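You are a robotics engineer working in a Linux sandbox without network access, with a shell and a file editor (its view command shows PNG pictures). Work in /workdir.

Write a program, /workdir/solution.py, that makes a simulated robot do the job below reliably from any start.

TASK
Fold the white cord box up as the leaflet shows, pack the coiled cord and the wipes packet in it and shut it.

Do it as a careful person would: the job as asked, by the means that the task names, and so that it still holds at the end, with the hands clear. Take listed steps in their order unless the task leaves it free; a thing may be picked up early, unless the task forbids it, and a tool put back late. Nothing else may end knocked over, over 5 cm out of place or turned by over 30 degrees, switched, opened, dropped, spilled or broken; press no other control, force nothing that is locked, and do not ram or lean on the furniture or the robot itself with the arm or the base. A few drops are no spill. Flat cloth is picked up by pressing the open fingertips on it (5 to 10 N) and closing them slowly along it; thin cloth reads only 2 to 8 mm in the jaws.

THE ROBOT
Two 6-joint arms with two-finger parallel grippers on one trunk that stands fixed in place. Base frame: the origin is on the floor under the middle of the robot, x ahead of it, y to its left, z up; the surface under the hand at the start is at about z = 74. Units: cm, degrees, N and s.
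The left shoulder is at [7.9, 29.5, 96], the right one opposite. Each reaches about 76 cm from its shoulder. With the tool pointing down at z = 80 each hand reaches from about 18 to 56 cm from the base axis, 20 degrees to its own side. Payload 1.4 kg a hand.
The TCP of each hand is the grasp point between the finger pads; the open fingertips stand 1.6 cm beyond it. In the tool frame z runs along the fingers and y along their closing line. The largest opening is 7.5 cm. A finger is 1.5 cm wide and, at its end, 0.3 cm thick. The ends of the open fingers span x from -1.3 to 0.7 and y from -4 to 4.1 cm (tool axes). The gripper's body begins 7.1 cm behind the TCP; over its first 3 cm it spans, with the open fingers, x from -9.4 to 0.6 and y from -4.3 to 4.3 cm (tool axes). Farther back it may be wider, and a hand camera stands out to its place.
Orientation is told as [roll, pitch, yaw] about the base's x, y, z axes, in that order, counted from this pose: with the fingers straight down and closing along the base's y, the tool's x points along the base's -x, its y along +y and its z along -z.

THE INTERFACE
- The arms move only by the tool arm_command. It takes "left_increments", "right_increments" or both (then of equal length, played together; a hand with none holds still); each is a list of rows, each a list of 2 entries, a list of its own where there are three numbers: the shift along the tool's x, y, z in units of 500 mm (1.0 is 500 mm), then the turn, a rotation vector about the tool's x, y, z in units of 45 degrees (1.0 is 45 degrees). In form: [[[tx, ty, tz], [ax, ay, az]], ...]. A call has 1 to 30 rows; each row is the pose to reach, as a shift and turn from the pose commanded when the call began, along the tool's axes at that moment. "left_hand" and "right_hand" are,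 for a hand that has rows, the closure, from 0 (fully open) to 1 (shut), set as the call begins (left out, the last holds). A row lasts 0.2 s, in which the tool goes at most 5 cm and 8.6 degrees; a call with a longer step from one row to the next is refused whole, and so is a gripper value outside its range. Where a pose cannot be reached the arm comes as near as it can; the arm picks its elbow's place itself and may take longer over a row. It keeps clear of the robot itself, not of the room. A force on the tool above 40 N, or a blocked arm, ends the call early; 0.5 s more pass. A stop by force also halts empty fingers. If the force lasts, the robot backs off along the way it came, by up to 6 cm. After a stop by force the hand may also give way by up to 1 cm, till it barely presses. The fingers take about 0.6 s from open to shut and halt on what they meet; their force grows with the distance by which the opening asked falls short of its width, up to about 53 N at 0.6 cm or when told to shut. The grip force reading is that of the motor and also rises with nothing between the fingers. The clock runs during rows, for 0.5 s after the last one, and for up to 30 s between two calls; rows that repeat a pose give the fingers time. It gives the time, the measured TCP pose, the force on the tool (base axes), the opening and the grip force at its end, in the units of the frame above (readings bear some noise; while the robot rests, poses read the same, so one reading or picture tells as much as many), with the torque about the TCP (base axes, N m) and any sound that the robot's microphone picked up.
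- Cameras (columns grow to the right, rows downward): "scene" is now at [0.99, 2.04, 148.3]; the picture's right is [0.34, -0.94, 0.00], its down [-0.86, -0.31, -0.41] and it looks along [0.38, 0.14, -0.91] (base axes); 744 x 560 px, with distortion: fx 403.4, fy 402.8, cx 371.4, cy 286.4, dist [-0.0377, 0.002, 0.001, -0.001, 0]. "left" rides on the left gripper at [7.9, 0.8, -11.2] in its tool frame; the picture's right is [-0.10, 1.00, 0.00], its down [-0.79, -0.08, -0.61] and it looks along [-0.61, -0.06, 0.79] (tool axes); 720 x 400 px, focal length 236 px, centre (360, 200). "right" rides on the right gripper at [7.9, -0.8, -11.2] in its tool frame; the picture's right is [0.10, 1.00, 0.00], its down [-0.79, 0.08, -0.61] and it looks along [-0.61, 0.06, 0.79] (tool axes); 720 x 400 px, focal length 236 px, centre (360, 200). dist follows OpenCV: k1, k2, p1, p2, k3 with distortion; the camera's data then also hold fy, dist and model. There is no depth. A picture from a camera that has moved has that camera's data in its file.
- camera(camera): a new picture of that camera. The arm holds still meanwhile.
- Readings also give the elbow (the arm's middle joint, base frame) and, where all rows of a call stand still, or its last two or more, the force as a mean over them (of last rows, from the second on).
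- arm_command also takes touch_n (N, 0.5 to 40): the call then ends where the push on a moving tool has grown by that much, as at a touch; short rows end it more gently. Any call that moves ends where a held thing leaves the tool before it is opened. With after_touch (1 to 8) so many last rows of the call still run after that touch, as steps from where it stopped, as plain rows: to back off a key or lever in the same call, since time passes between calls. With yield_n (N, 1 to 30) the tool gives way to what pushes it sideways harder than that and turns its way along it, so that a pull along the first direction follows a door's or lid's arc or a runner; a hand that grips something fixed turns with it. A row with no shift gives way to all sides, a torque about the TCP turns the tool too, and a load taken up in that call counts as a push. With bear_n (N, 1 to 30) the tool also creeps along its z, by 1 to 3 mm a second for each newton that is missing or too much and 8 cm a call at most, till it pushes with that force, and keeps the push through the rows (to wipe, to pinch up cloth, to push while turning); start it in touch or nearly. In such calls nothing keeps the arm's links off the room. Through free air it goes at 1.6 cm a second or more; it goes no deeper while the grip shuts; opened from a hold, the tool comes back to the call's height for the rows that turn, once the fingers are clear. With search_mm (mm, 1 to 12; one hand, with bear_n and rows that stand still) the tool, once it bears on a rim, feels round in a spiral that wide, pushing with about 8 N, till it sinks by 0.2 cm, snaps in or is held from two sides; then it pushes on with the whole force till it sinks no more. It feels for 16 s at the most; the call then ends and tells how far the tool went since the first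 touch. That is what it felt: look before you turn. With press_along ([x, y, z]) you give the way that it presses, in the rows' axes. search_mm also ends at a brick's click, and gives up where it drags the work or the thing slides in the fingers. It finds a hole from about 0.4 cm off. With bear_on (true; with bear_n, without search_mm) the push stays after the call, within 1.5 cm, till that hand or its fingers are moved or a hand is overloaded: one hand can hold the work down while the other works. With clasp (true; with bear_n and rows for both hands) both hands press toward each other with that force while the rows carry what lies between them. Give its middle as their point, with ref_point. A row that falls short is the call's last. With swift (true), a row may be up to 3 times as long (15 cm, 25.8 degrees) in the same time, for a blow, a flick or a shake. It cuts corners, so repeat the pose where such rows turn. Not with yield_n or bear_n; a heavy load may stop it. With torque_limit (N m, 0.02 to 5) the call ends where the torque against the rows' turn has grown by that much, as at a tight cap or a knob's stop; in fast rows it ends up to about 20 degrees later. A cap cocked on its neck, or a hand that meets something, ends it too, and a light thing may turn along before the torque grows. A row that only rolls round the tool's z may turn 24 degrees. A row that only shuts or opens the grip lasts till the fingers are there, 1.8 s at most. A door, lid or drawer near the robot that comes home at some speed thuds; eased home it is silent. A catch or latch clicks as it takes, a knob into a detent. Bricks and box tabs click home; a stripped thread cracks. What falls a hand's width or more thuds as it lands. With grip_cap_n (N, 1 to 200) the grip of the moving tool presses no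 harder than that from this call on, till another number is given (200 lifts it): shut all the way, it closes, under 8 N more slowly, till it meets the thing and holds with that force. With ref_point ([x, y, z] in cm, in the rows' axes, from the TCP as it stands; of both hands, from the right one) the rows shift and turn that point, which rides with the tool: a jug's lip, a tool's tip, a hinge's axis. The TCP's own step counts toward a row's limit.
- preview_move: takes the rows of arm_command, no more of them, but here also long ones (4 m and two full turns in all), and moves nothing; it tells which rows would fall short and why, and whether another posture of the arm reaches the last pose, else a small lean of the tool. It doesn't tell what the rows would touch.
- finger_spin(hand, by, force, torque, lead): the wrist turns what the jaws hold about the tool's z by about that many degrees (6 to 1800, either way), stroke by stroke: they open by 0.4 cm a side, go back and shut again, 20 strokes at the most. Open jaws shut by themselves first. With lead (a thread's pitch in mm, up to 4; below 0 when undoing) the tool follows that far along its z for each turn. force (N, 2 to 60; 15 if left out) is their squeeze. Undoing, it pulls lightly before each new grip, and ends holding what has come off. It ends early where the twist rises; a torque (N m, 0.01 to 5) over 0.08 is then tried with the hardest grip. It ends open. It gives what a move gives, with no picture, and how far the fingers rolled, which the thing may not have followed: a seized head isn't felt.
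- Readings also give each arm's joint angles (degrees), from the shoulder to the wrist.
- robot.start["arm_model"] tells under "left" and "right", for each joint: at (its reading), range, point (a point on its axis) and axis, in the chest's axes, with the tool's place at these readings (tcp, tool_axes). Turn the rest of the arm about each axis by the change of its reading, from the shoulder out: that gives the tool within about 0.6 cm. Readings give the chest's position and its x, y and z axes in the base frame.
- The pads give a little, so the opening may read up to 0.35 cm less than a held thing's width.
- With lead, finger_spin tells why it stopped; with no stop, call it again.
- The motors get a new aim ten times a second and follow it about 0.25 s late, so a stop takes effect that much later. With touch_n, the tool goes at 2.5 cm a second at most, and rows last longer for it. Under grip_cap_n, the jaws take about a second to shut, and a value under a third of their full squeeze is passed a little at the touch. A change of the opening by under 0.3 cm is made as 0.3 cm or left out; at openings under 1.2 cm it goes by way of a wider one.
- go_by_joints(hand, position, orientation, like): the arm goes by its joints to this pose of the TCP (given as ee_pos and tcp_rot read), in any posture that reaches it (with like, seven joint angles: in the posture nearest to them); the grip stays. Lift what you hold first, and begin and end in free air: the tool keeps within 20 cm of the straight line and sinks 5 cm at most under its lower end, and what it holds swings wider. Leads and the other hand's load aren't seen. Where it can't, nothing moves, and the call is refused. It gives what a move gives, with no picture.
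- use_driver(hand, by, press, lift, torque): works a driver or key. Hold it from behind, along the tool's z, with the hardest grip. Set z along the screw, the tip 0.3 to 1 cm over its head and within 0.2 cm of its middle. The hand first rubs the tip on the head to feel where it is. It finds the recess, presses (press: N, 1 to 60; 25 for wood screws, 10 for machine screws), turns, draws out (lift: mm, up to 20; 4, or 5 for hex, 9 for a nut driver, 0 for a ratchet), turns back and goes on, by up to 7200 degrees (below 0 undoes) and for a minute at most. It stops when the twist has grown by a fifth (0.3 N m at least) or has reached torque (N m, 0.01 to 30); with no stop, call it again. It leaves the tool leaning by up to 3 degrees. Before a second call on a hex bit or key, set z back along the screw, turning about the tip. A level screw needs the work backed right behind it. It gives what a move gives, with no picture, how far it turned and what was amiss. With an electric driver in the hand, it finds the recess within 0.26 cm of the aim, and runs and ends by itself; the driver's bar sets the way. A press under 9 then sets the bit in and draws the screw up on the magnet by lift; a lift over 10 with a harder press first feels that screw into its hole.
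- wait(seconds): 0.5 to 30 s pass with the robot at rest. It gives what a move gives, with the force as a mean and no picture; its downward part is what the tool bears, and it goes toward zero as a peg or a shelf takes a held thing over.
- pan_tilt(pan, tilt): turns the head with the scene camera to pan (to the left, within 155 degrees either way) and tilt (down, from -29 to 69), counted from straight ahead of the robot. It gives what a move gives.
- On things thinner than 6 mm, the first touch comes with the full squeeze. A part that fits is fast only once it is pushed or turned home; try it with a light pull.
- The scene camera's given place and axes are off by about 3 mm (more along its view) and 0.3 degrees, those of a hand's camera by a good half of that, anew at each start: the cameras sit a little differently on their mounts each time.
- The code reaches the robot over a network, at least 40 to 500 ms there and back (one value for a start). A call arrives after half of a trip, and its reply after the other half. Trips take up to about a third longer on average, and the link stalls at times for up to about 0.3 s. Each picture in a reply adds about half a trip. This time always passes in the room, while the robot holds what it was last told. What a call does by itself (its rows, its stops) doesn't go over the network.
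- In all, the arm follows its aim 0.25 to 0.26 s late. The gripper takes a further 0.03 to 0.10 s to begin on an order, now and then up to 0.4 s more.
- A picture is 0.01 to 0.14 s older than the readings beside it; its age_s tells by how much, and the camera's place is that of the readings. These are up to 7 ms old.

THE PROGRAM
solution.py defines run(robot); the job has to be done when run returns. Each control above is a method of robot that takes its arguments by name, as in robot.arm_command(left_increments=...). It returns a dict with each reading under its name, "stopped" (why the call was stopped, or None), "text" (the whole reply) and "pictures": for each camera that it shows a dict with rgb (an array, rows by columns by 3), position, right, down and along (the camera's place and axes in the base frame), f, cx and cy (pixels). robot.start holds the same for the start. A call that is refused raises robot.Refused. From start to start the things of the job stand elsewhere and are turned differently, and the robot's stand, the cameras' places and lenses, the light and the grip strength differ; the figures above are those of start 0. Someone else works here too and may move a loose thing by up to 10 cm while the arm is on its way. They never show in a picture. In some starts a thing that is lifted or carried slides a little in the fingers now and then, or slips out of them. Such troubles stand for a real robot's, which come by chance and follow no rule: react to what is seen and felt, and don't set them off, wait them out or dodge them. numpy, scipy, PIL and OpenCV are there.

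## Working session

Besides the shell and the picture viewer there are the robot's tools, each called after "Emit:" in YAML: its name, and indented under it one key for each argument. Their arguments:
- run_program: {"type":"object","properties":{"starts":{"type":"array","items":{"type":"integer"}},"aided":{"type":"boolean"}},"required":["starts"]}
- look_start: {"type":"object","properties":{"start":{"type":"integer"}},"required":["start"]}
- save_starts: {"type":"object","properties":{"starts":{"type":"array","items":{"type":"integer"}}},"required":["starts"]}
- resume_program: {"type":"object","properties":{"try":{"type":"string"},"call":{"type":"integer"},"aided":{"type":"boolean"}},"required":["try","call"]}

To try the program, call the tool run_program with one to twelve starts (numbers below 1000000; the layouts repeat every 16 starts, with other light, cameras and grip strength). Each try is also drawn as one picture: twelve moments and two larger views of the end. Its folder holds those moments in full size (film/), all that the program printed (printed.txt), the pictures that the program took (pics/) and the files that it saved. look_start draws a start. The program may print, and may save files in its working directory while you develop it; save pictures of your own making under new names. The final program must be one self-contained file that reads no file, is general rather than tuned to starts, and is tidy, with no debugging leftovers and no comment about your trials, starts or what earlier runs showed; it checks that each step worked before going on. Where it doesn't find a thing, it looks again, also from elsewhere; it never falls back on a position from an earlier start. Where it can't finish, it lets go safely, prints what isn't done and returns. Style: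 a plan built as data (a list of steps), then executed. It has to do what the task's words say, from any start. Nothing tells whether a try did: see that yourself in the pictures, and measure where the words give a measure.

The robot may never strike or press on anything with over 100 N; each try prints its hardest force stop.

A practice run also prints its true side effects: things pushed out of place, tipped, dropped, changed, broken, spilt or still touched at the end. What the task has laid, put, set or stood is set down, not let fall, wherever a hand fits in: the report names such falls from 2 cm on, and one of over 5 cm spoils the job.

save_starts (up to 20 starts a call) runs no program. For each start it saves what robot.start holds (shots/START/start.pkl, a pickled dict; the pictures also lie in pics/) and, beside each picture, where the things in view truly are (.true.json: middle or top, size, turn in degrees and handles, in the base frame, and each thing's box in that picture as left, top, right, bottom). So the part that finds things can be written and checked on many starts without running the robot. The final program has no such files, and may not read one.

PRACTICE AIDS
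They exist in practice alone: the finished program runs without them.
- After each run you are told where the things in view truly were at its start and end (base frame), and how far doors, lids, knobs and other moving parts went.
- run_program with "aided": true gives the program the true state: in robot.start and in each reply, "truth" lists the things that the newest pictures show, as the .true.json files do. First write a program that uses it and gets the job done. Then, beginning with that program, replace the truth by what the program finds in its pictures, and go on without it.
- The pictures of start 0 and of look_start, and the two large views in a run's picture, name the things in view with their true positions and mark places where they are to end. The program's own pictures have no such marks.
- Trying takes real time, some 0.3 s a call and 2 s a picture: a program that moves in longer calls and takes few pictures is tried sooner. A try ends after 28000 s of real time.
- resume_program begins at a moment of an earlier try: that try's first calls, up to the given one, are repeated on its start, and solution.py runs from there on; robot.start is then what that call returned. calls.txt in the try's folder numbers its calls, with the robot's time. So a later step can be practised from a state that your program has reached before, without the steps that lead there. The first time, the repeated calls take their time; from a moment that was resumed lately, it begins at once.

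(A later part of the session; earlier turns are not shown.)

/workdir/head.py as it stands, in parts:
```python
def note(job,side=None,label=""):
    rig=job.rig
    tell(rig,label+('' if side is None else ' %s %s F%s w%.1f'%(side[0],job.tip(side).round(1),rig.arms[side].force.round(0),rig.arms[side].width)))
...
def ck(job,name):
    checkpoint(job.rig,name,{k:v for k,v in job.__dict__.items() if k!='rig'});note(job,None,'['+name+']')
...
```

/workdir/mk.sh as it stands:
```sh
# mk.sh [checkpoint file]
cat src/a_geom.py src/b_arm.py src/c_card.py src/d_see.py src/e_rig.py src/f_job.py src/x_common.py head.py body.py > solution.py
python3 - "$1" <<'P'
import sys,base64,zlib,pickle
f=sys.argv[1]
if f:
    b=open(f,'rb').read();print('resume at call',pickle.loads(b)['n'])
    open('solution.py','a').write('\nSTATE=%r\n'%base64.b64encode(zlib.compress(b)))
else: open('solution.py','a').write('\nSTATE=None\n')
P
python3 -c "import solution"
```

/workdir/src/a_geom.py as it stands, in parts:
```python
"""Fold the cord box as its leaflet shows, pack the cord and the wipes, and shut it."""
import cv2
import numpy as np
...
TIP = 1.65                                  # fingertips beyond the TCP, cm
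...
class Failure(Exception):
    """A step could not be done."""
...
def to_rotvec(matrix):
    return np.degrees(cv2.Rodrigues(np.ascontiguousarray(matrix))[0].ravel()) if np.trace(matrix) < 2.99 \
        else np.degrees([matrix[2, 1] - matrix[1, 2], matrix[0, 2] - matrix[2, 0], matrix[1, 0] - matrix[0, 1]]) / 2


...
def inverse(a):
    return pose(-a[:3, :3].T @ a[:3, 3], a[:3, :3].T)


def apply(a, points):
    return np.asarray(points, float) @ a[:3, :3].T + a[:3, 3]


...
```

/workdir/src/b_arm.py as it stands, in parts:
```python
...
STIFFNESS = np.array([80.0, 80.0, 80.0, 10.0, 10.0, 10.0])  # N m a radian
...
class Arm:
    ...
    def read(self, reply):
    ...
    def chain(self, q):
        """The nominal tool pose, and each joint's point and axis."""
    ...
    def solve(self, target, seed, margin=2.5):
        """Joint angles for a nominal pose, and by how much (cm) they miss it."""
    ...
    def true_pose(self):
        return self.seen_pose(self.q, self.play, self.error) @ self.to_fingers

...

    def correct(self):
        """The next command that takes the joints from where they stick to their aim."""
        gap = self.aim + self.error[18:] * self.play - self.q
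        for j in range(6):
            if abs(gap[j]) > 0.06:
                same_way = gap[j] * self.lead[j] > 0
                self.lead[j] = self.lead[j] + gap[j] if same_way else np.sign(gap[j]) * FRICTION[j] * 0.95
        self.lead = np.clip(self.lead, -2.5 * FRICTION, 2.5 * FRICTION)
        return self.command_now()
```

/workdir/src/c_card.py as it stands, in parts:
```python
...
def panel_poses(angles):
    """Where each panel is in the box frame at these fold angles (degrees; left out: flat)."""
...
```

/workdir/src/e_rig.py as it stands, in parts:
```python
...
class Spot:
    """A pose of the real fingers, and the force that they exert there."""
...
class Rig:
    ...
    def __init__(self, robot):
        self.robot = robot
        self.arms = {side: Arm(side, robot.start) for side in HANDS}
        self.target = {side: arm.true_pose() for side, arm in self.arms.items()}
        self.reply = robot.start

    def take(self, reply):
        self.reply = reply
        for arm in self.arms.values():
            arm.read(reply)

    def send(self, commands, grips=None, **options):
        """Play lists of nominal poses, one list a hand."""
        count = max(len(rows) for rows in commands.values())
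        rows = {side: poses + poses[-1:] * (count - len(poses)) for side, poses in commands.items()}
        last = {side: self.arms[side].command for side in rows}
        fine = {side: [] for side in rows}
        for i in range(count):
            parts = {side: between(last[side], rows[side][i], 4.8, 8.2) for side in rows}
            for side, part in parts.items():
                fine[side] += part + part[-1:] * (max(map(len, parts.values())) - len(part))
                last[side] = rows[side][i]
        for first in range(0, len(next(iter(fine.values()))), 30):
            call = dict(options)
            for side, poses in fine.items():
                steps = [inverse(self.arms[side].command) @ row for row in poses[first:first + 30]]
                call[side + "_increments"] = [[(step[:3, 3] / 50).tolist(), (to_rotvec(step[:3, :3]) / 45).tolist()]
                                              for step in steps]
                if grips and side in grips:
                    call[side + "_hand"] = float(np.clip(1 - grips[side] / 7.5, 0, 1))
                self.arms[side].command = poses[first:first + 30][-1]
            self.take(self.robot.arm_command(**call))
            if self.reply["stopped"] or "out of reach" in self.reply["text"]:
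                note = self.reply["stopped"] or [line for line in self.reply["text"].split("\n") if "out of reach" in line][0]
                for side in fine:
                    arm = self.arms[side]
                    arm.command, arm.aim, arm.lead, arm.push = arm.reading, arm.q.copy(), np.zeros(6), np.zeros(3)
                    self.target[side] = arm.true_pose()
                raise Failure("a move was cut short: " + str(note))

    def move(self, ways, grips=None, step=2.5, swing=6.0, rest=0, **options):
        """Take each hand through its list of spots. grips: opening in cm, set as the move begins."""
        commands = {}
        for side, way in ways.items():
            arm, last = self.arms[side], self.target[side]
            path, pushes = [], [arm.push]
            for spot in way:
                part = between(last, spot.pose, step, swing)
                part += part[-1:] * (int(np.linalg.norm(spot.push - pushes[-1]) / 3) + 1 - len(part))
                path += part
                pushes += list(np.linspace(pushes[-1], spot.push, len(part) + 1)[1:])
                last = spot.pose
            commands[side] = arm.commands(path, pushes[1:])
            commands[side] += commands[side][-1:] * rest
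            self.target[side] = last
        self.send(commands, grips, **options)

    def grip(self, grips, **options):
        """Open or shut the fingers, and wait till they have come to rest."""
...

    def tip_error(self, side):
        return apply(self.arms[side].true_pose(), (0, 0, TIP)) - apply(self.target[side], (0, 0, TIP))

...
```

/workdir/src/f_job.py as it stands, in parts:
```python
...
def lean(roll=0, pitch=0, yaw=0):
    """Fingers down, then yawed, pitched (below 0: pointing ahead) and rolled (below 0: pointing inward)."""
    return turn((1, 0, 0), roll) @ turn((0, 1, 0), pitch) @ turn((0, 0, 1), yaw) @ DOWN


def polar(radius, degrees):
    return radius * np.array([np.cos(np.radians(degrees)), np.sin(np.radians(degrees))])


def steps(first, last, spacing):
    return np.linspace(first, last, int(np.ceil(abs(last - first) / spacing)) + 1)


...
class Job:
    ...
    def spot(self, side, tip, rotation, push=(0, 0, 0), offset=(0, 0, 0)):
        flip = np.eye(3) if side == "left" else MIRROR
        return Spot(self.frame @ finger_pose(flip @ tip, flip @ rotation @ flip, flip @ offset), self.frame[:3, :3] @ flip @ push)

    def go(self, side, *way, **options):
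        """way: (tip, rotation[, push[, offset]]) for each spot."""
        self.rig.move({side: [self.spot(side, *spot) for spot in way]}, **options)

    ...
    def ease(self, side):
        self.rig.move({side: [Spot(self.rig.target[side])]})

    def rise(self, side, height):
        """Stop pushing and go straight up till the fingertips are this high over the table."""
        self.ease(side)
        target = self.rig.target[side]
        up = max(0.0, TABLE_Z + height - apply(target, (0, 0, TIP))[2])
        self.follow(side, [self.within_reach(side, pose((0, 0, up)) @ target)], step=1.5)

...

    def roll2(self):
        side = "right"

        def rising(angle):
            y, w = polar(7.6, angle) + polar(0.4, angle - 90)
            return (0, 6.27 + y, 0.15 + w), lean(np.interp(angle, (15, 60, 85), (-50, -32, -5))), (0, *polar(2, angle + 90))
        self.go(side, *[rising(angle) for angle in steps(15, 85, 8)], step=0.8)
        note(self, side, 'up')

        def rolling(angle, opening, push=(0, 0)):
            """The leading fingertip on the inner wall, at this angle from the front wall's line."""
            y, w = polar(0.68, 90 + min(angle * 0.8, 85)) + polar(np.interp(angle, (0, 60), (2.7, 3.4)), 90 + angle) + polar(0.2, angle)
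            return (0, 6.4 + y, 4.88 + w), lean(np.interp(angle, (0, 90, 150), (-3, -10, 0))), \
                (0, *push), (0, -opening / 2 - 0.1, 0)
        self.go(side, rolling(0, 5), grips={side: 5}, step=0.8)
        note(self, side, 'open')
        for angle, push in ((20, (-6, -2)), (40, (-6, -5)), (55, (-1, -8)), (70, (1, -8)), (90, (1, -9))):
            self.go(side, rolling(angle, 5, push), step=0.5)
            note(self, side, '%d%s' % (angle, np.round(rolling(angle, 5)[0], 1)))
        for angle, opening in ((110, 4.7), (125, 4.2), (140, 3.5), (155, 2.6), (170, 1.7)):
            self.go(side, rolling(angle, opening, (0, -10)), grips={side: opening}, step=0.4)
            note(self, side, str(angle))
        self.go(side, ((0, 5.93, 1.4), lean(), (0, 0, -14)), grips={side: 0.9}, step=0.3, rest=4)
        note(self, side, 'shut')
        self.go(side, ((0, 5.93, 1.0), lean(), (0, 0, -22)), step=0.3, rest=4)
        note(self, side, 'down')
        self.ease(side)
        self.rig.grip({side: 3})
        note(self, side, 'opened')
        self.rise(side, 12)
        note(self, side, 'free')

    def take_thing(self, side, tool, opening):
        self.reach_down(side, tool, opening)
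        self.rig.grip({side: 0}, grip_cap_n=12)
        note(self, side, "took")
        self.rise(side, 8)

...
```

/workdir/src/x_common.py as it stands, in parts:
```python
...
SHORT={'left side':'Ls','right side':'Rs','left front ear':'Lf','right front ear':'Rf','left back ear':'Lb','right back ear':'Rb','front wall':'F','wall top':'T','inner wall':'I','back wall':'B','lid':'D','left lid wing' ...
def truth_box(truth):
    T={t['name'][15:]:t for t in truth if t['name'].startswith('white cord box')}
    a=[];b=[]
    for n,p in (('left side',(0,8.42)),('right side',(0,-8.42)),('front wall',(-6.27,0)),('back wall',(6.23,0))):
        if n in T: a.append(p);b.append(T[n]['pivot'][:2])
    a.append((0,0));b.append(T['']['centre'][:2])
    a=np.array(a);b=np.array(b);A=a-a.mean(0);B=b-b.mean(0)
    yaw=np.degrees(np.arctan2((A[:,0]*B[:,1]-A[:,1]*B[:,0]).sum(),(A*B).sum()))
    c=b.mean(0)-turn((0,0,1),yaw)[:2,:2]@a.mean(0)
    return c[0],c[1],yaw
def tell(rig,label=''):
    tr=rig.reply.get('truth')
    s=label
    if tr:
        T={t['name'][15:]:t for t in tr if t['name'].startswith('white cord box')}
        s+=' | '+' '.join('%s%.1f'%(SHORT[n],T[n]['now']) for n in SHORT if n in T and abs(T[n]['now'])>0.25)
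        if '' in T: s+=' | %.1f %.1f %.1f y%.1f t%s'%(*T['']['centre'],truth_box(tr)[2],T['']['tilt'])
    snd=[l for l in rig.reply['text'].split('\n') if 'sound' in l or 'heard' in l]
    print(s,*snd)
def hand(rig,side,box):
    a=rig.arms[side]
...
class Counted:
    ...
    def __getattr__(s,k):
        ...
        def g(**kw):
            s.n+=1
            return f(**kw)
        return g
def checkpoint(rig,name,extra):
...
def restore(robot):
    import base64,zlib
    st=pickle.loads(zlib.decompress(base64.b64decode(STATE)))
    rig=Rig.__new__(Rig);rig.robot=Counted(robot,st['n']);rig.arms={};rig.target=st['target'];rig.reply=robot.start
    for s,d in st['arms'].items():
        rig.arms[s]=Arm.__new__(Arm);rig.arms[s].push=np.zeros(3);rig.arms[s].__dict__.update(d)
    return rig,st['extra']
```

View /workdir/runs/039_start4/film.png

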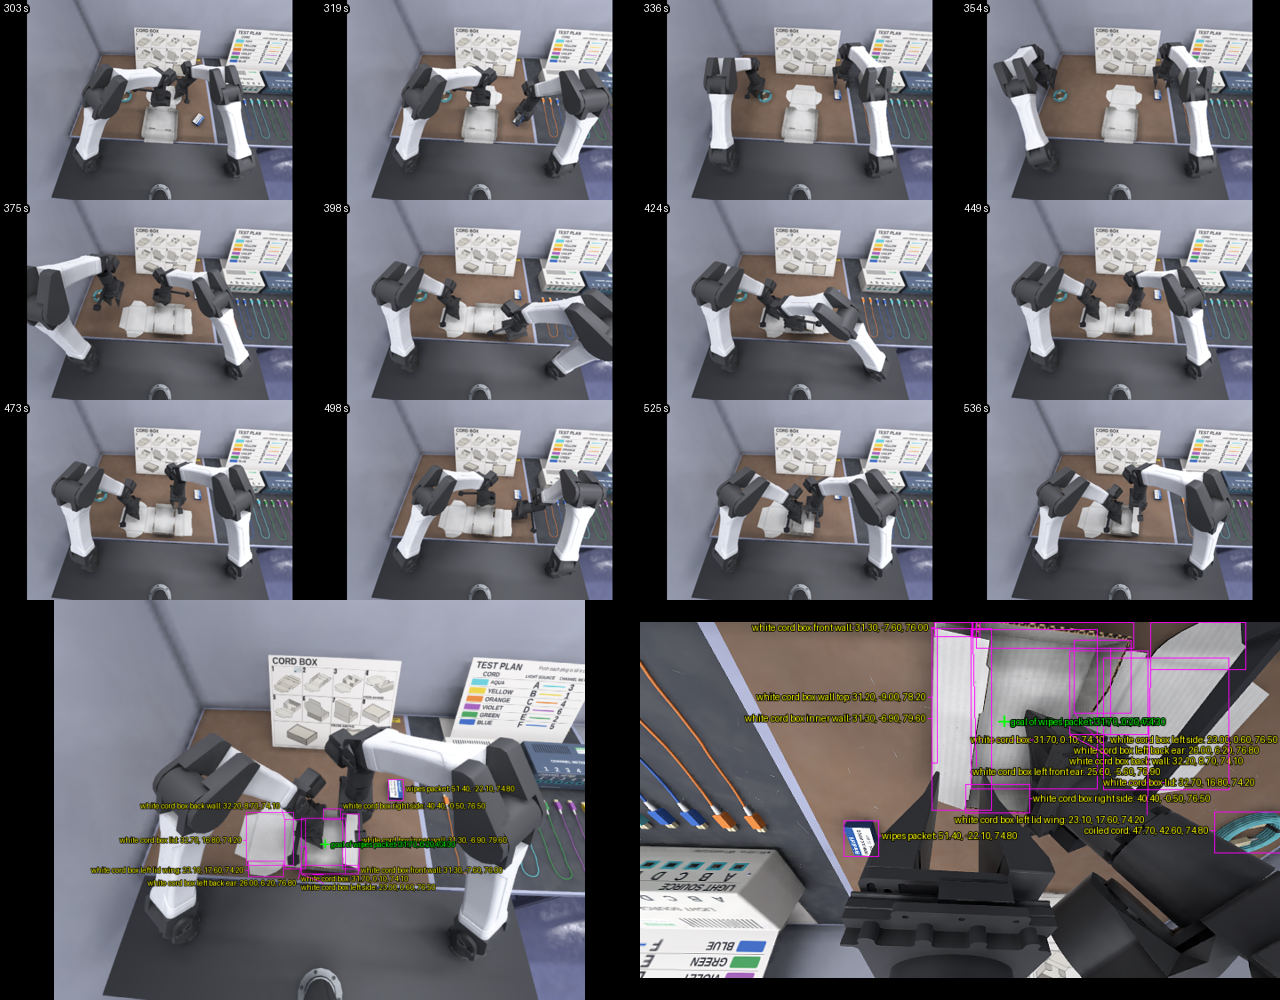

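```bash
cd /workdir && python3 - <<'P'
import re
s=open('src/b_arm.py').read()
s=s.replace('''    def correct(self):''','''    def tip_stiffness(self):
        """Force at the fingertips for each cm that they are pushed aside."""
        tool, points, axes = self.chain(self.aim)
        levers = np.cross(axes, apply(tool, (0, 0, TIP)) - points)
        return np.linalg.inv(levers.T @ (levers / STIFFNESS[:, None]) / 100)

    def correct(self):''')
open('src/b_arm.py','w').write(s)
s=open('src/e_rig.py').read()
s=s.replace('''    def tip_error(self, side):''','''    def force_to(self, side, tool, grip=None, limit=18, within=0.2, rounds=4):
        """Take the fingertips to a pose against the card's spring, pushing as hard as it takes. Tells if they got there."""
        arm = self.arms[side]
        push = arm.push
        for _ in range(rounds):
            self.move({side: [Spot(tool, push)]}, None if grip is None else {side: grip}, step=0.5)
            error = self.tip_error(side)
            if np.linalg.norm(error) < within:
                return True
            more = -1.5 * np.linalg.solve(np.linalg.inv(arm.tip_stiffness()) + 0.03 * np.eye(3), error)
            push = push + more * min(1, 4 / np.linalg.norm(more))
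            push *= min(1, limit / np.linalg.norm(push))
        return False

    def tip_error(self, side):''')
open('src/e_rig.py','w').write(s)
s=open('src/f_job.py').read()
a=s.index('    def roll2(self):');b=s.index('    def take_thing')
s=s[:a]+'''    def roll2(self):
        side = "right"

        def rising(angle):
            y, w = polar(8.6, angle) + polar(0.4, angle - 90)
            return (0, 6.27 + y, 0.15 + w), lean(np.interp(angle, (15, 60, 85), (-50, -32, -5))), (0, *polar(2, angle + 90))
        self.go(side, *[rising(angle) for angle in steps(15, 83, 8)], step=0.8)
        note(self, side, 'up')

        def rolling(front, top, inner, opening):
            """The leading fingertip on the inner wall."""
            u, _, w = apply(panel_poses({"front wall": front, "wall top": top, "inner wall": inner})["inner wall"], (-14.9, 0, -0.1))
            return self.spot(side, (0, -u, w), lean(-3), self.rig.arms[side].push, (0, -opening / 2 - 0.1, 0)).pose
        self.rig.move({side: [Spot(rolling(82, 5, 5, 5), self.rig.arms[side].push)]}, {side: 5}, step=0.8)
        note(self, side, 'open')
        for state in ((88, 8, 6, 5), (92, 18, 10, 5), (92, 32, 11, 5), (90, 46, 12, 5), (86, 58, 13, 5), (82, 68, 16, 5), (80, 75, 24, 5), (80, 80, 35, 4.7),
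                      (82, 82, 48, 4.2), (84, 84, 60, 3.3), (86, 86, 72, 2.4), (88, 88, 80, 1.8), (89, 89, 85, 1.4), (90, 90, 90, 1.0)):
            ok = self.rig.force_to(side, rolling(*state), state[3])
            note(self, side, '%s %d %s' % (state, ok, self.rig.arms[side].push.round(0)))
        self.ease(side)
        self.rig.grip({side: 3})
        note(self, side, 'opened')
        self.rise(side, 12)
        note(self, side, 'free')

'''+s[b:]
open('src/f_job.py','w').write(s)
P
cat > body.py <<'E'
def exp(job):
    job.roll2();ck(job,'fw')
E
sh mk.sh runs/038_start4/ck_under.pkl
```

```text
resume at call 280
```

Emit:
resume_program:
  try: "038_start4"
  call: 280
  aided: true

```text
start 4: the program ran to its end; ended at 555 s after 44 calls; force stops 0; side effects: cord box is still touched; cord box inner is still touched; picture: runs/041_start4/film.png
truly, at the start (base frame, cm): white cord box middle [37.6, 4.7, 74.1], turned -91.0 degrees; coiled cord middle [48.0, 26.0, 74.8], turned 103.0 degrees; white cord box inside top [37.8, 4.7, 74.3], turned -91.0 degrees; wipes packet middle [33.4, -21.0, 74.8], turned 142.0 degrees; white cord box right front ear middle [28.6, -6.0, 74.1], turned to -0.0 degrees (shut 90.0, open 0.0); white cord box right side middle [37.5, -6.1, 74.1], turned to -0.0 degrees (shut 90.0, open 0.0); white cord box right back ear middle [46.0, -6.1, 74.1], turned to 0.0 degrees (shut 90.0, open 0.0); white cord box front wall middle [29.0, 4.8, 74.1], turned to -0.0 degrees (shut 90.0, open 0.0); white cord box left front ear middle [28.9, 15.5, 74.1], turned to -0.0 degrees (shut 90.0, open 0.0); white cord box wall top middle [26.3, 4.8, 74.1], turned to -0.0 degrees (shut 90.0, open 0.0); white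 cord box inner wall middle [23.6, 4.8, 74.1], turned to 0.0 degrees (shut 90.0, open 0.0); white cord box left side middle [37.7, 15.5, 74.1], turned to -0.0 degrees (shut 90.0, open 0.0); white cord box back wall middle [46.2, 4.6, 74.1], turned to -0.0 degrees (shut 90.0, open 0.0); white cord box right lid wing middle [54.5, -5.2, 74.1], turned to 0.0 degrees (shut 90.0, open 0.0); white cord box left back ear middle [46.3, 15.3, 74.1], turned to 0.0 degrees (shut 90.0, open 0.0); white cord box lid middle [54.3, 4.5, 74.1], turned to -0.0 degrees (shut 90.0, open 0.0)
truly, at the end (base frame, cm): white cord box middle [31.7, 0.1, 74.1], turned -3.0 degrees; coiled cord middle [47.7, 42.6, 74.8], turned 100.0 degrees; white cord box inside top [31.7, 0.2, 74.3], turned -3.0 degrees; wipes packet middle [51.4, -22.1, 74.8], turned 179.0 degrees; white cord box front wall middle [31.4, -6.2, 76.5], turned to 89.8 degrees (shut 90.0, open 0.0); white cord box inner wall middle [31.4, -5.5, 76.8], turned to 108.4 degrees (shut 90.0, open 0.0); white cord box wall top middle [31.4, -5.9, 79.0], turned to 69.7 degrees (shut 90.0, open 0.0); white cord box left front ear middle [25.9, -5.5, 76.5], turned to 89.6 degrees (shut 90.0, open 0.0); white cord box right front ear middle [36.9, -6.2, 76.5], turned to 89.6 degrees (shut 90.0, open 0.0); white cord box left back ear middle [26.3, 6.2, 76.5], turned to 91.9 degrees (shut 90.0, open 0.0); white cord box left side middle [23.3, 0.6, 76.5], turned to 89.5 degrees (shut 90.0, open 0.0); white cord box back wall middle [32.2, 8.7, 74.2], turned to 0.1 degrees (shut 90.0, open 0.0); white cord box right back ear middle [37.8, 5.5, 76.5], turned to 92.5 degrees (shut 90.0, open 0.0); white cord box right side middle [40.1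, -0.4, 76.5], turned to 89.6 degrees (shut 90.0, open 0.0); white cord box lid middle [32.7, 16.8, 74.2], turned to -0.1 degrees (shut 90.0, open 0.0); white cord box left lid wing middle [23.0, 17.6, 74.2], turned to 1.0 degrees (shut 90.0, open 0.0)
truly, parts that move: white cord box right front ear turns from 90 (shut) to 0 (open) degrees: -0 at the start, -0 to 112.9 on the way, 89.6 at the end; white cord box right side turns from 90 (shut) to 0 (open) degrees: -0 at the start, -0 to 90.7 on the way, 89.6 at the end; white cord box right back ear turns from 90 (shut) to 0 (open) degrees: 0 at the start, 0 to 92.5 on the way, 92.5 at the end; white cord box front wall turns from 90 (shut) to 0 (open) degrees: -0 at the start, -0 to 92.7 on the way, 89.8 at the end; white cord box left front ear turns from 90 (shut) to 0 (open) degrees: -0 at the start, -0 to 109.3 on the way, 89.6 at the end; white cord box wall top turns from 90 (shut) to 0 (open) degrees: -0 at the start, -0 to 96.8 on the way, 69.7 at the end; white cord box inner wall turns from 90 (shut) to 0 (open) degrees: 0 at the start, 0 to 108.4 on the way, 108.4 at the end; white cord box left side turns from 90 (shut) to 0 (open) degrees: -0 at the start, -0 to 92 on the way, 89.5 at the end
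up r [0.5 6.8 8.8] F[-4. -6.  0.] w0.0 | Ls82.0 Rs83.3 Lf92.9 Rf90.0 Lb92.0 Rb92.5 F81.8 T7.1 I6.2 Lw1.0 Rw0.8 | 31.7 0.0 74.1 y86.7 t0
open r [0.4 8.8 8.7] F[ 2.  0. -2.] w5.0 | Ls82.0 Rs83.2 Lf93.3 Rf91.0 Lb92.0 Rb92.5 F87.0 T5.8 I5.1 Lw1.0 Rw0.8 | 31.7 0.0 74.1 y86.7 t0
(88, 8, 6, 5) 1 [-1.  1.  0.] r [0.  8.5 8.7] F[-4. -5.  2.] w5.0 | Ls82.0 Rs83.2 Lf93.3 Rf90.9 Lb92.0 Rb92.5 F89.3 T5.2 I4.4 Lw1.0 Rw0.8 | 31.7 0.0 74.1 y86.7 t0
(92, 18, 10, 5) 0 [ 0.  4. -3.] r [-0.2  7.1  8.2] F[-5. -8.  3.] w5.0 | Ls81.8 Rs82.8 Lf104.4 Rf106.9 Lb92.0 Rb92.5 F92.1 T12.9 I10.5 Lw1.0 Rw0.8 | 31.7 0.0 74.1 y86.7 t0
(92, 32, 11, 5) 1 [1. 2. 0.] r [-0.1  6.1  7.7] F[-6. -8.  1.] w5.0 | Ls81.6 Rs82.5 Lf109.3 Rf112.9 Lb92.0 Rb92.5 F92.7 T27.0 I12.7 Lw1.0 Rw0.8 | 31.7 0.0 74.1 y86.9 t0
(90, 46, 12, 5) 1 [ 1.  3. -3.] r [-0.   5.6  7.2] F[-6. -7.  4.] w5.0 | Ls81.6 Rs82.5 Lf109.3 Rf112.9 Lb92.0 Rb92.5 F92.7 T36.2 I12.7 Lw1.0 Rw0.8 | 31.7 0.1 74.1 y86.9 t0
(86, 58, 13, 5) 0 [ 2.  0. -2.] r [0.1 5.5 6.6] F[-0. -1.  5.] w5.0 | Ls81.6 Rs82.5 Lf109.3 Rf112.0 Lb92.0 Rb92.5 F92.6 T45.8 I12.7 Lw1.0 Rw0.8 | 31.7 0.1 74.1 y86.9 t0
(82, 68, 16, 5) 0 [ 1. -2. -2.] r [0.2 5.6 5.9] F[-3.  0.  6.] w5.0 | Ls81.8 Rs82.5 Lf103.2 Rf103.5 Lb92.0 Rb92.5 F91.9 T57.1 I12.7 Lw1.0 Rw0.8 | 31.7 0.1 74.1 y86.7 t0
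(80, 75, 24, 5) 0 [ 1. -3. -3.] r [0.1 5.7 5.1] F[1. 2. 6.] w5.0 | Ls85.0 Rs85.4 Lf102.9 Rf100.0 Lb92.0 Rb92.5 F89.2 T72.0 I12.7 Lw1.0 Rw0.8 | 31.7 0.1 74.1 y86.7 t0
(80, 80, 35, 4.7) 1 [-0. -0. -5.] r [0.  5.9 4.3] F[-2. -2.  9.] w4.7 | Ls91.1 Rs90.3 Lf98.3 Rf92.1 Lb92.0 Rb92.5 F81.8 T93.4 I12.3 Lw1.0 Rw0.8 | 31.7 0.1 74.1 y86.7 t0
(82, 82, 48, 4.2) 0 [  0.   2. -16.] r [-0.   5.5  3.8] F[-1. -2. 23.] w4.2 | Ls92.0 Rs90.7 Lf98.4 Rf92.9 Lb91.9 Rb92.5 F83.3 T89.4 I22.5 Lw1.0 Rw0.8 | 31.7 0.1 74.1 y86.7 t0
(84, 84, 60, 3.3) 0 [  1.   1. -18.] r [-0.3  5.5  0.1] F[4. 2. 7.] w3.3 | Ls90.0 Rs90.0 Lf89.5 Rf89.5 Lb91.9 Rb92.5 F88.7 T96.8 I61.3 Lw1.0 Rw0.8 | 31.7 0.1 74.1 y86.7 t0
(86, 86, 72, 2.4) 0 [ 1. -2. -6.] r [-0.2  5.4  0.2] F[-0.  3.  0.] w2.5 | Ls90.0 Rs90.0 Lf89.5 Rf89.5 Lb91.9 Rb92.5 F88.7 T96.4 I62.5 Lw1.0 Rw0.8 | 31.7 0.1 74.1 y86.7 t0
FAIL a move was cut short: stopped in row 1 (right hand): the held thing left the tool; the commanded pose is now the measured one
 | Ls89.5 Rs89.6 Lf89.6 Rf89.6 Lb91.9 Rb92.5 F89.8 T69.7 I108.4 Lw1.0 Rw0.8 | 31.7 0.1 74.1 y86.7 t0
```

```bash
cd /workdir && tail -12 runs/041_start4/calls.txt | cut -c1-400; ls runs/041_start4
```

```text
313 544.7 s arm_command
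314 545.7 s arm_command
315 546.7 s arm_command
316 547.6 s arm_command
317 548.4 s arm_command
318 549.1 s arm_command
319 549.9 s arm_command
320 550.9 s arm_command
321 551.8 s arm_command
322 552.8 s arm_command
323 553.8 s arm_command
324 555.2 s arm_command
calls.txt
film
film.png
printed.txt
solution.py
```

View /workdir/runs/041_start4/film.png

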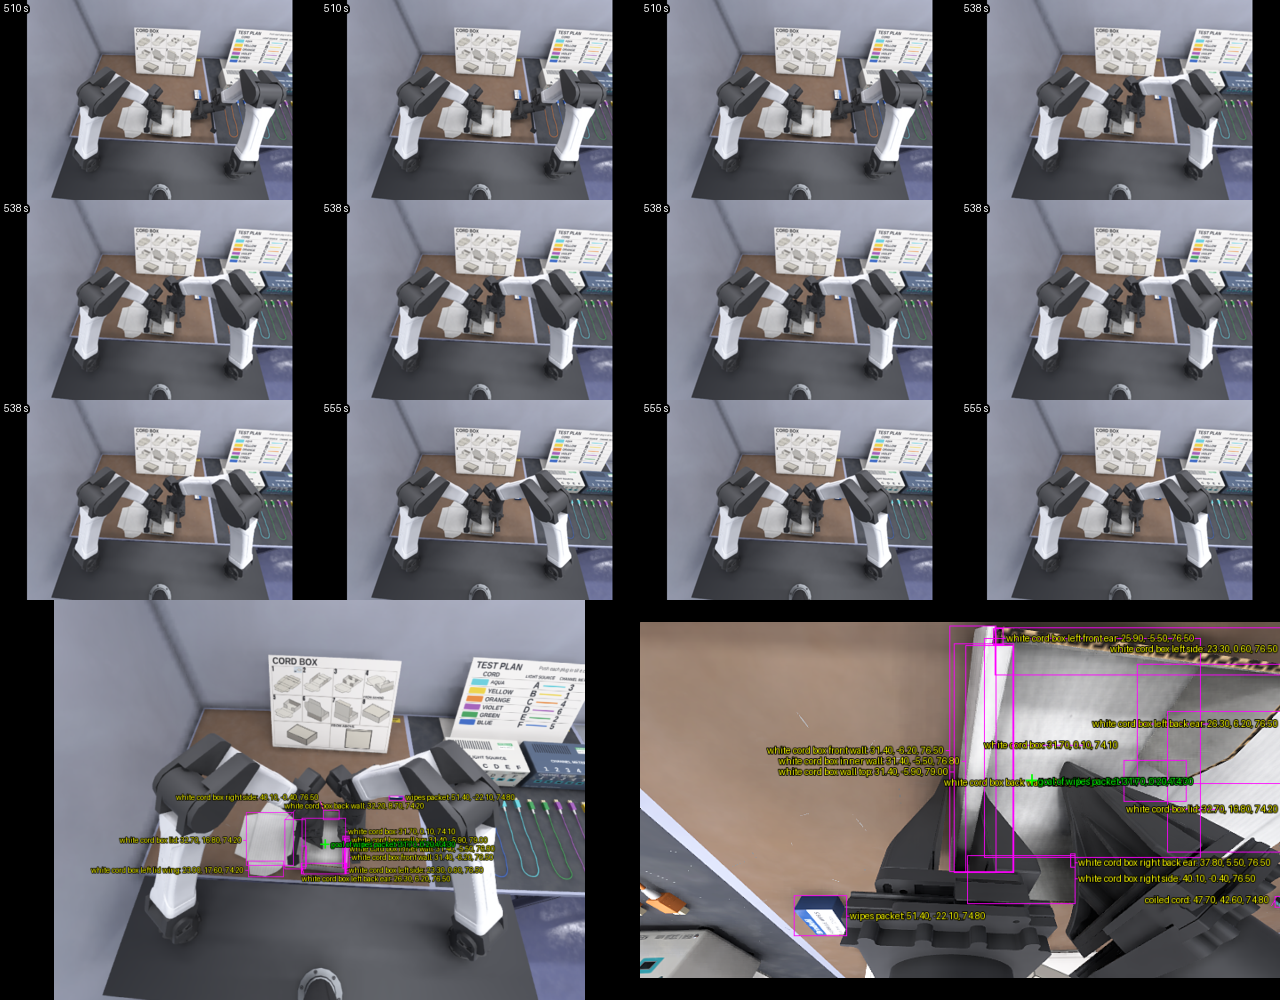

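```bash
cd /workdir && python3 - <<'P'
s=open('src/e_rig.py').read()
a=s.index('        for first in range(0, len(next');b=s.index('    def move(self, ways')
s=s[:a]+'''        while any(fine.values()):
            call = dict(options)
            for side, poses in fine.items():
                steps = [inverse(self.arms[side].command) @ row for row in poses[:30]]
                call[side + "_increments"] = [[(step[:3, 3] / 50).tolist(), (to_rotvec(step[:3, :3]) / 45).tolist()]
                                              for step in steps]
                if grips and side in grips:
                    call[side + "_hand"] = float(np.clip(1 - grips[side] / 7.5, 0, 1))
                self.arms[side].command = poses[:30][-1]
            self.take(self.robot.arm_command(**call))
            stopped = self.reply["stopped"] or next((line for line in self.reply["text"].split("\\n") if "out of reach" in line), None)
            if not stopped:
                fine = {side: poses[30:] for side, poses in fine.items()}
                continue
            for side in fine:
                self.arms[side].command = self.arms[side].reading
            if "left the tool" not in stopped or self.carrying:
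                for side in fine:
                    arm = self.arms[side]
                    arm.aim, arm.lead, arm.push = arm.q.copy(), np.zeros(6), np.zeros(3)
                    self.target[side] = arm.true_pose()
                raise Failure("a move was cut short: " + stopped)
            row = int(re.search(r"row (\\d+)", stopped).group(1))
            return self.send({side: poses[row - 1:] for side, poses in fine.items()}, grips, **options)

'''+s[b:]
s=s.replace('''        self.reply = robot.start

''','''        self.reply = robot.start
        self.carrying = False               # whether it matters when a held thing leaves the jaws

''',1)
open('src/e_rig.py','w').write(s)
s=open('src/a_geom.py').read()
s=s.replace('import cv2','import re\n\nimport cv2')
open('src/a_geom.py','w').write(s)
s=open('src/x_common.py').read()
s=s.replace('''            return f(**kw)
''','''            r=f(**kw)
            for l in r['text'].split('\\n'):
                if re.search('sound|heard|click|thud|crack|microph',l): print('   SOUND',s.n,l[:150])
            if r.get('stopped'): print('   STOP',s.n,r['stopped'][:110])
            return r
''').replace("rig.reply=robot.start\n","rig.reply=robot.start;rig.carrying=False\n")
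s=s.replace('''    snd=[l for l in rig.reply['text'].split('\\n') if 'sound' in l or 'heard' in l]
    print(s,*snd)''','    print(s)')
s=s.replace("abs(T[n]['now'])>0.25","abs(T[n]['now'])>1.5 and n not in QUIET").replace("'%s%.1f'%(SHORT","'%s%.0f'%(SHORT").replace("def truth_box","QUIET=set()\ndef truth_box")
open('src/x_common.py','w').write(s)
s=open('src/f_job.py').read()
a=s.index('        for state in ((88');b=s.index('    def take_thing')
s=s[:a]+'''        for state in ((92, 18, 10, 5), (92, 32, 11, 5), (90, 46, 12, 5), (84, 54, 13, 5), (76, 58, 13, 5), (72, 68, 14, 5), (72, 80, 16, 5), (75, 86, 24, 5), (80, 86, 35, 4.7),
                      (84, 86, 48, 4.2), (86, 86, 60, 3.3), (88, 86, 72, 2.4)):
            ok = self.rig.force_to(side, rolling(*state), state[3], limit=12)
            note(self, side, '%s %d %s' % (state, ok, self.rig.arms[side].push.round(0)))
        for opening, z in ((1.8, 2.4), (1.4, 2.4), (1.1, 2.4), (1.1, 1.8), (1.1, 1.2), (0.8, 1.2), (0.8, 0.6)):
            ok = self.rig.force_to(side, self.spot(side, (0, 5.93, z), lean()).pose, opening, limit=20)
            note(self, side, '%s %s %d %s' % (opening, z, ok, self.rig.arms[side].push.round(0)))
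        self.ease(side)
        self.rig.grip({side: 3})
        note(self, side, 'opened')
        self.rise(side, 12)
        note(self, side, 'free')

'''+s[b:]
open('src/f_job.py','w').write(s)
P
cat > body.py <<'E'
def exp(job):
    QUIET.update(['left back ear','right back ear'])
    job.roll2();ck(job,'fw')
E
sh mk.sh runs/040_start4/ck_under.pkl
```

```text
resume at call 280
```

Emit:
resume_program:
  try: "040_start4"
  call: 280
  aided: true

```text
start 4: the program ran to its end; ended at 578 s after 70 calls; force stops 1, the hardest at 40 N; side effects: cord box is still touched; cord box roll is still touched; cord box inner is still touched; picture: runs/042_start4/film.png
truly, at the start (base frame, cm): white cord box middle [37.6, 4.7, 74.1], turned -91.0 degrees; coiled cord middle [48.0, 26.0, 74.8], turned 103.0 degrees; white cord box inside top [37.8, 4.7, 74.3], turned -91.0 degrees; wipes packet middle [33.4, -21.0, 74.8], turned 142.0 degrees; white cord box right front ear middle [28.6, -6.0, 74.1], turned to -0.0 degrees (shut 90.0, open 0.0); white cord box right side middle [37.5, -6.1, 74.1], turned to -0.0 degrees (shut 90.0, open 0.0); white cord box right back ear middle [46.0, -6.1, 74.1], turned to 0.0 degrees (shut 90.0, open 0.0); white cord box front wall middle [29.0, 4.8, 74.1], turned to -0.0 degrees (shut 90.0, open 0.0); white cord box left front ear middle [28.9, 15.5, 74.1], turned to -0.0 degrees (shut 90.0, open 0.0); white cord box wall top middle [26.3, 4.8, 74.1], turned to -0.0 degrees (shut 90.0, open 0.0); white cord box inner wall middle [23.6, 4.8, 74.1], turned to 0.0 degrees (shut 90.0, open 0.0); white cord box left side middle [37.7, 15.5, 74.1], turned to -0.0 degrees (shut 90.0, open 0.0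); white cord box back wall middle [46.2, 4.6, 74.1], turned to -0.0 degrees (shut 90.0, open 0.0); white cord box right lid wing middle [54.5, -5.2, 74.1], turned to 0.0 degrees (shut 90.0, open 0.0); white cord box left back ear middle [46.3, 15.3, 74.1], turned to 0.0 degrees (shut 90.0, open 0.0); white cord box lid middle [54.3, 4.5, 74.1], turned to -0.0 degrees (shut 90.0, open 0.0)
truly, at the end (base frame, cm): white cord box middle [32.1, 0.3, 74.1], turned -2.0 degrees; coiled cord middle [47.7, 42.6, 74.8], turned 100.0 degrees; white cord box inside top [32.1, 0.4, 74.3], turned -2.0 degrees; wipes packet middle [51.4, -22.1, 74.8], turned 179.0 degrees; white cord box wall top middle [31.9, -5.6, 78.9], turned to 87.6 degrees (shut 90.0, open 0.0); white cord box inner wall middle [32.0, -2.9, 78.9], turned to 1.1 degrees (shut 90.0, open 0.0); white cord box front wall middle [31.9, -6.0, 76.5], turned to 91.1 degrees (shut 90.0, open 0.0); white cord box left back ear middle [26.6, 6.3, 76.5], turned to 91.9 degrees (shut 90.0, open 0.0); white cord box left front ear middle [26.4, -4.7, 76.5], turned to 104.7 degrees (shut 90.0, open 0.0); white cord box right front ear middle [37.5, -5.1, 76.5], turned to 104.1 degrees (shut 90.0, open 0.0); white cord box left side middle [23.7, 0.5, 76.5], turned to 89.5 degrees (shut 90.0, open 0.0); white cord box back wall middle [32.4, 8.9, 74.2], turned to 0.1 degrees (shut 90.0, open 0.0); white cord box right back ear middle [38.1, 5.9, 76.5], turned to 91.7 degrees (shut 90.0, open 0.0); white cord box right side middle [40.5, 0.0, 76.5], turned to 89.6 degrees (shut 90.0, open 0.0); white cord box lid middle [32.7, 17.0, 74.2], turned to -0.1 degrees (shut 90.0, open 0.0); white cord box left lid wing middle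 [23.0, 17.6, 74.2], turned to 0.9 degrees (shut 90.0, open 0.0)
truly, parts that move: white cord box right front ear turns from 90 (shut) to 0 (open) degrees: -0 at the start, -0.7 to 153.5 on the way, 104.1 at the end; white cord box right side turns from 90 (shut) to 0 (open) degrees: -0 at the start, -0 to 89.6 on the way, 89.6 at the end; white cord box right back ear turns from 90 (shut) to 0 (open) degrees: 0 at the start, 0 to 92.5 on the way, 91.7 at the end; white cord box front wall turns from 90 (shut) to 0 (open) degrees: -0 at the start, -0 to 93.9 on the way, 91.1 at the end; white cord box left front ear turns from 90 (shut) to 0 (open) degrees: -0 at the start, -0.7 to 163.9 on the way, 104.7 at the end; white cord box wall top turns from 90 (shut) to 0 (open) degrees: -0 at the start, -0 to 88.9 on the way, 87.6 at the end; white cord box inner wall turns from 90 (shut) to 0 (open) degrees: 0 at the start, 0 to 12.8 on the way, 1.1 at the end; white cord box left side turns from 90 (shut) to 0 (open) degrees: -0 at the start, -0 to 90.4 on the way, 89.5 at the end
82 Lf113 Rf116 F93 T23 I13 | 32.1 0.1 74.1 y88.0 t0
(90, 46, 12, 5) 0 [-1.  1. -3.] r [0.1 5.4 7.1] F[-3. -5.  3.] w5.0 | Ls81 Rs81 Lf114 Rf116 F93 T38 I13 | 32.1 0.1 74.1 y87.8 t0
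(84, 54, 13, 5) 1 [-1.  0. -2.] r [-0.1  6.1  6.9] F[5. 4. 3.] w5.0 | Ls81 Rs81 Lf109 Rf110 F93 T40 I10 | 32.1 0.1 74.1 y87.8 t0
(76, 58, 13, 5) 0 [ 0.  1. -2.] r [-0.3  7.3  7. ] F[4. 2. 1.] w5.0 | Ls81 Rs81 Lf102 Rf103 F92 T30 I6 | 32.1 0.2 74.1 y87.8 t0
(72, 68, 14, 5) 0 [ 1.  3. -2.] r [-0.1  7.2  6.4] F[-3. -2.  5.] w5.0 | Ls80 Rs81 Lf105 Rf106 F93 T33 I6 | 32.1 0.2 74.1 y88.0 t0
(72, 80, 16, 5) 1 [ 2.  3. -4.] r [-0.2  6.6  5.7] F[-4. -5.  7.] w5.0 | Ls80 Rs81 Lf115 Rf119 F94 T51 I9 | 32.1 0.2 74.1 y88.0 t0
(75, 86, 24, 5) 0 [  3.   4. -11.] r [-0.1  6.3  5.1] F[-3. -6. 17.] w4.9 | Ls81 Rs81 Lf117 Rf119 F94 T66 I9 | 32.1 0.2 74.1 y88.0 t0
(80, 86, 35, 4.7) 0 [  2.   4. -11.] r [-0.2  6.1  4.9] F[-4. -9. 18.] w4.6 | Ls82 Rs82 Lf118 Rf120 F93 T69 I9 | 32.1 0.2 74.1 y88.0 t0
(84, 86, 48, 4.2) 0 [  1.   3. -12.] r [-0.2  5.8  4.8] F[ 2. -6. 26.] w4.1 | Ls83 Rs83 Lf120 Rf120 F93 T72 I9 | 32.1 0.2 74.1 y88.0 t0
(86, 86, 60, 3.3) 0 [  1.   3. -12.] r [-0.2  5.4  4.6] F[-2. -8. 27.] w3.3 | Ls85 Rs84 Lf120 Rf121 F92 T74 I9 | 32.1 0.2 74.1 y88.0 t0
(88, 86, 72, 2.4) 0 [  1.   2. -12.] r [-0.3  5.1  4.5] F[-1. -5. 29.] w2.4 | Ls86 Rs86 Lf121 Rf122 F92 T77 I9 | 32.1 0.2 74.1 y88.0 t0
1.8 2.4 0 [  2.   2. -20.] r [-0.3  5.1  4.2] F[-4. -6. 29.] w2.0 | Ls89 Rs89 Lf122 Rf122 F92 T84 I6 | 32.1 0.2 74.1 y88.0 t0
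1.4 2.4 0 [  2.   1. -20.] r [-0.2  5.2  4.2] F[-3. -4. 30.] w1.5 | Ls89 Rs89 Lf122 Rf122 F92 T86 I3 | 32.1 0.2 74.1 y88.0 t0
1.1 2.4 0 [  2.   1. -20.] r [-0.2  5.3  4.3] F[-1. -3. 30.] w1.1 | Ls89 Rs89 Lf122 Rf122 F92 T87 I2 | 32.1 0.2 74.1 y88.0 t0
1.1 1.8 0 [  2.   1. -20.] r [-0.4  5.5  4. ] F[-3. -3. 35.] w1.1 | Ls89 Rs89 Lf122 Rf122 F92 T87 I2 | 32.1 0.2 74.1 y88.0 t0
1.1 1.2 0 [  2.   2. -20.] r [-0.5  5.5  3.9] F[-1. -2. 39.] w1.1 | Ls89 Rs89 Lf122 Rf122 F92 T87 I2 | 32.1 0.2 74.1 y88.0 t0
0.8 1.2 0 [  2.   2. -20.] r [-0.5  5.5  3.9] F[-1. -2. 39.] w0.9 | Ls90 Rs90 Lf115 Rf114 F92 T89 | 32.1 0.3 74.1 y88.2 t0
   STOP 350 stopped in row 2 (right hand): the force on the tool passed its limit at 40 N (the readings are from after the
FAIL a move was cut short: stopped in row 2 (right hand): the force on the tool passed its limit at 40 N (the readings are from after the stop); the commanded pose is now the measured one
 | Ls90 Rs90 Lf105 Rf104 F91 T88 | 32.1 0.3 74.1 y88.2 t0
```

```bash
cd /workdir && cat runs/038_start4/solution.py | sed -n '/^def exp/,$p' | cut -c1-220; cat runs/035_start4/solution.py | sed -n '/^def exp/,$p' | cut -c1-220; cat runs/032_start4/solution.py | sed -n '/^def exp/,$p' | cut -c1-220; cat runs/032_start4/printed.txt | cut -c1-200; ls runs/032_start4
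```

```text
def exp(job):
    t=thing(job,'wipes packet');yaw=(t['yaw']+70)%180-70
    job.take_thing('right',finger_pose((*t['centre'][:2],74.4),lean(0,0,yaw)),6.5)
    job.put_thing('right',finger_pose((52,-22,74.4),lean()),6.5)
    t=thing(job,'coiled cord')
    job.take_thing('left',finger_pose((t['centre'][0],t['centre'][1]+3.8,74.3),lean()),4)
    job.put_thing('left',finger_pose((48,46,74.3),lean()),4)
    thing(job,'wipes packet');thing(job,'coiled cord');ck(job,'parked')
    job.slide_box(flat_pose(33,-1,90,TABLE_Z));ck(job,'turned')
    job.fold_front_ears();ck(job,'fe')
    job.roll_front_wall();ck(job,'under')
    job.roll2();ck(job,'fw')

STATE=b'eJzNW3k8Vd3XNysVJVPmNHkoY5rQ3oYylUSGMss8uwgpaRByPUqXVBqlIhkiadwHRZEomVLmebpkLOHlXrd+P6Xred8+7+fZfzh373XW3muv9T1rn7u+biBDVPNGGlI7TBDFM1jiXDwJpE/ONrZe5E/u3p72BDyXq7eLu5+E+X43nI2Ei7ezl4MlDmfpR8AvNMfZ7Hdz9fTCee/3Ipwl
def exp(job):
    job.fold_back_ear('right')
    job.fold_back_ear('left');ck(job,'be')
    job.carry(flat_pose(33,4,90,TABLE_Z));ck(job,'turned')
    job.fold_front_ears();ck(job,'fe')
    job.roll_front_wall();ck(job,'under')
    job.roll2();ck(job,'fw')

STATE=b'eJzNW3k8lV3XNldUSqbMaaBkThPa25CxQSTKLPPsICTSZAgNMkbDk1QkESFD+xii8ogyN5A54yFzpo9zHL0v6Xi+r9/3e/Yf9tn32mvvtde67nXfZ12ON1Voyi4yfPMM4Q+kMsLYOoXgP9mYmjkTPjm4OFmEBDLbudg6uAsZnLTHmArZutg4WxphMEbuIYErDTCmJ+3tnJwxLiedQ26E
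def exp(job):
    job.locate()
    job.carry_blank(flat_pose(33,0,0,TABLE_Z));ck(job,'placed')
    job.fold_side('left');ck(job,'ls')
    job.fold_side('right');ck(job,'rs')
    job.fold_ears('right');ck(job,'re')
    job.fold_ears('left');ck(job,'le')

STATE=b'eJzNWXk8Vd3XJ1NJRKbMaRJl1oT2zpApEhGReZ5dhEQaTKFBN0OpRApJRBTVvigqjyhjk3nIeMmc5MV19XuVrn5vn/fzrD/su8/aa5+11/qedY719ae81LqVbEZ8sQJhlKYYRzfszC8HSyt3wi83WwtLrA1FGOVRS4wzNozVycPRxVvY2NwZYyns6OHgbmuKwZh6Y8PojDGW5s5Obu4Y
[placed] | Ls1.3 Rs1.1 | 33.6 0.0 74.2 y0.4 t0
 l [ 3.5 13.   1.9] F[ 2.  7. -3.] w0.0 | Ls1.2 Rb0.5 B-0.3 | 33.6 0.0 75.1 y0.4 t4
 l [ 2.7 12.5  1.6] F[2. 4. 4.] w0.0 | Ls1.2 Rb0.5 B-0.3 | 33.3 -0.2 75.2 y1.4 t5
 l [ 1.  10.8  0.8] F[-4. -1.  4.] w0.0 | Ls1.4 Rb0.5 B-0.4 | 33.2 -0.3 75.5 y1.8 t6
 l [ 1.6 11.4  0.2] F[-4. -1. -0.] w0.0 | Ls22.0 Rs1.4 Rf0.3 Rb0.5 | 33.3 -0.3 74.1 y1.8 t0
 l [0.3 5.9 2.6] F[-4.  4.  8.] w0.0 | Ls135.4 Rs1.4 Lf-1.3 Rf0.3 Lb-1.3 Rb0.5 | 33.2 -0.3 74.1 y1.8 t0
[ls] | Ls81.8 Rs1.3 Lf-0.8 Rf0.3 Lb-0.8 Rb0.5 Rw0.7 | 33.2 -0.3 74.1 y1.8 t0
 r [ 3.5 13.   1.8] F[-1. -9. -5.] w0.0 | Ls81.5 Rs5.8 Lf-0.8 Rf0.3 Lb-0.8 Rb0.4 B1.4 Rw0.7 | 33.2 -0.2 74.7 y2.4 t4
 r [ 2.8 12.2  1.8] F[ 2. -3.  4.] w0.0 | Ls81.5 Rs5.2 Lf-0.8 Rf0.3 Lb-0.8 Rb0.4 F0.4 B1.7 Lw0.7 Rw0.7 | 33.1 0.0 74.9 y1.4 t5
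 r [-0.8 11.3  1. ] F[-10.  -4.   8.] w0.0 | Ls80.9 Rs3.8 Lf-0.8 Rf0.3 Lb-0.9 Rb0.4 F0.4 B0.9 Lw1.2 Rw0.7 | 32.1 0.9 74.7 y-5.7 t4
 r [ 2.3 12.4  1.1] F[-5. -1.  5.] w0.0 | Ls80.9 Rs20.4 Lf-0.8 Rf0.3 Lb-0.8 Rb0.4 F0.4 Rw0.7 | 32.5 1.3 74.1 y-3.7 t0
 r [0.3 5.8 2.7] F[-4. -6.  9.] w0.0 | Ls80.9 Rs136.3 Lf-0.8 Rf-2.5 Lb-0.8 Rb-2.5 Rw0.7 | 32.5 1.3 74.1 y-3.5 t0
[rs] | Ls80.9 Rs82.8 Lf-0.8 Rf-0.8 Lb-0.8 Rb-0.7 Rw0.7 | 32.5 1.3 74.1 y-3.5 t0
pinched 0 r [10.5  8.4  1.9] F[3. 3. 0.] w0.2 | Ls76.1 Rs86.0 Lf-0.7 Rf-0.7 Lb-0.8 Rb0.8 Rw0.7 | 32.5 1.3 74.1 y-3.5 t0
last 165 r [2.2 7.6 2.1] F[ 4.  4. -2.] w0.2 | Ls76.1 Rs85.9 Lf-0.7 Rf-0.7 Lb-0.8 Rb164.0 Rw0.6 | 32.5 1.3 74.1 y-3.7 t0
 r [5.8 4.4 7.8] F[-1. -1. -4.] w2.5 | Ls76.1 Rs76.6 Lf-0.7 Rf-0.7 Lb-0.8 Rb93.2 Rw0.6 | 32.5 1.3 74.1 y-3.7 t0
FAIL a move was cut short: right hand out of reach, approached as far as the arm can: row 16 (row 16: the arm would meet the robot's body; short by 1.4 cm and 0.0 degrees)
 | Ls76.1 Rs76.6 Lf-0.7 Rf-0.7 Lb-0.8 Rb93.2 Lw1.2 | 32.5 1.3 74.1 y-3.7 t0
calls.txt
ck_ls.pkl
ck_placed.pkl
ck_rs.pkl
film
film.png
pics
printed.txt
solution.py
```

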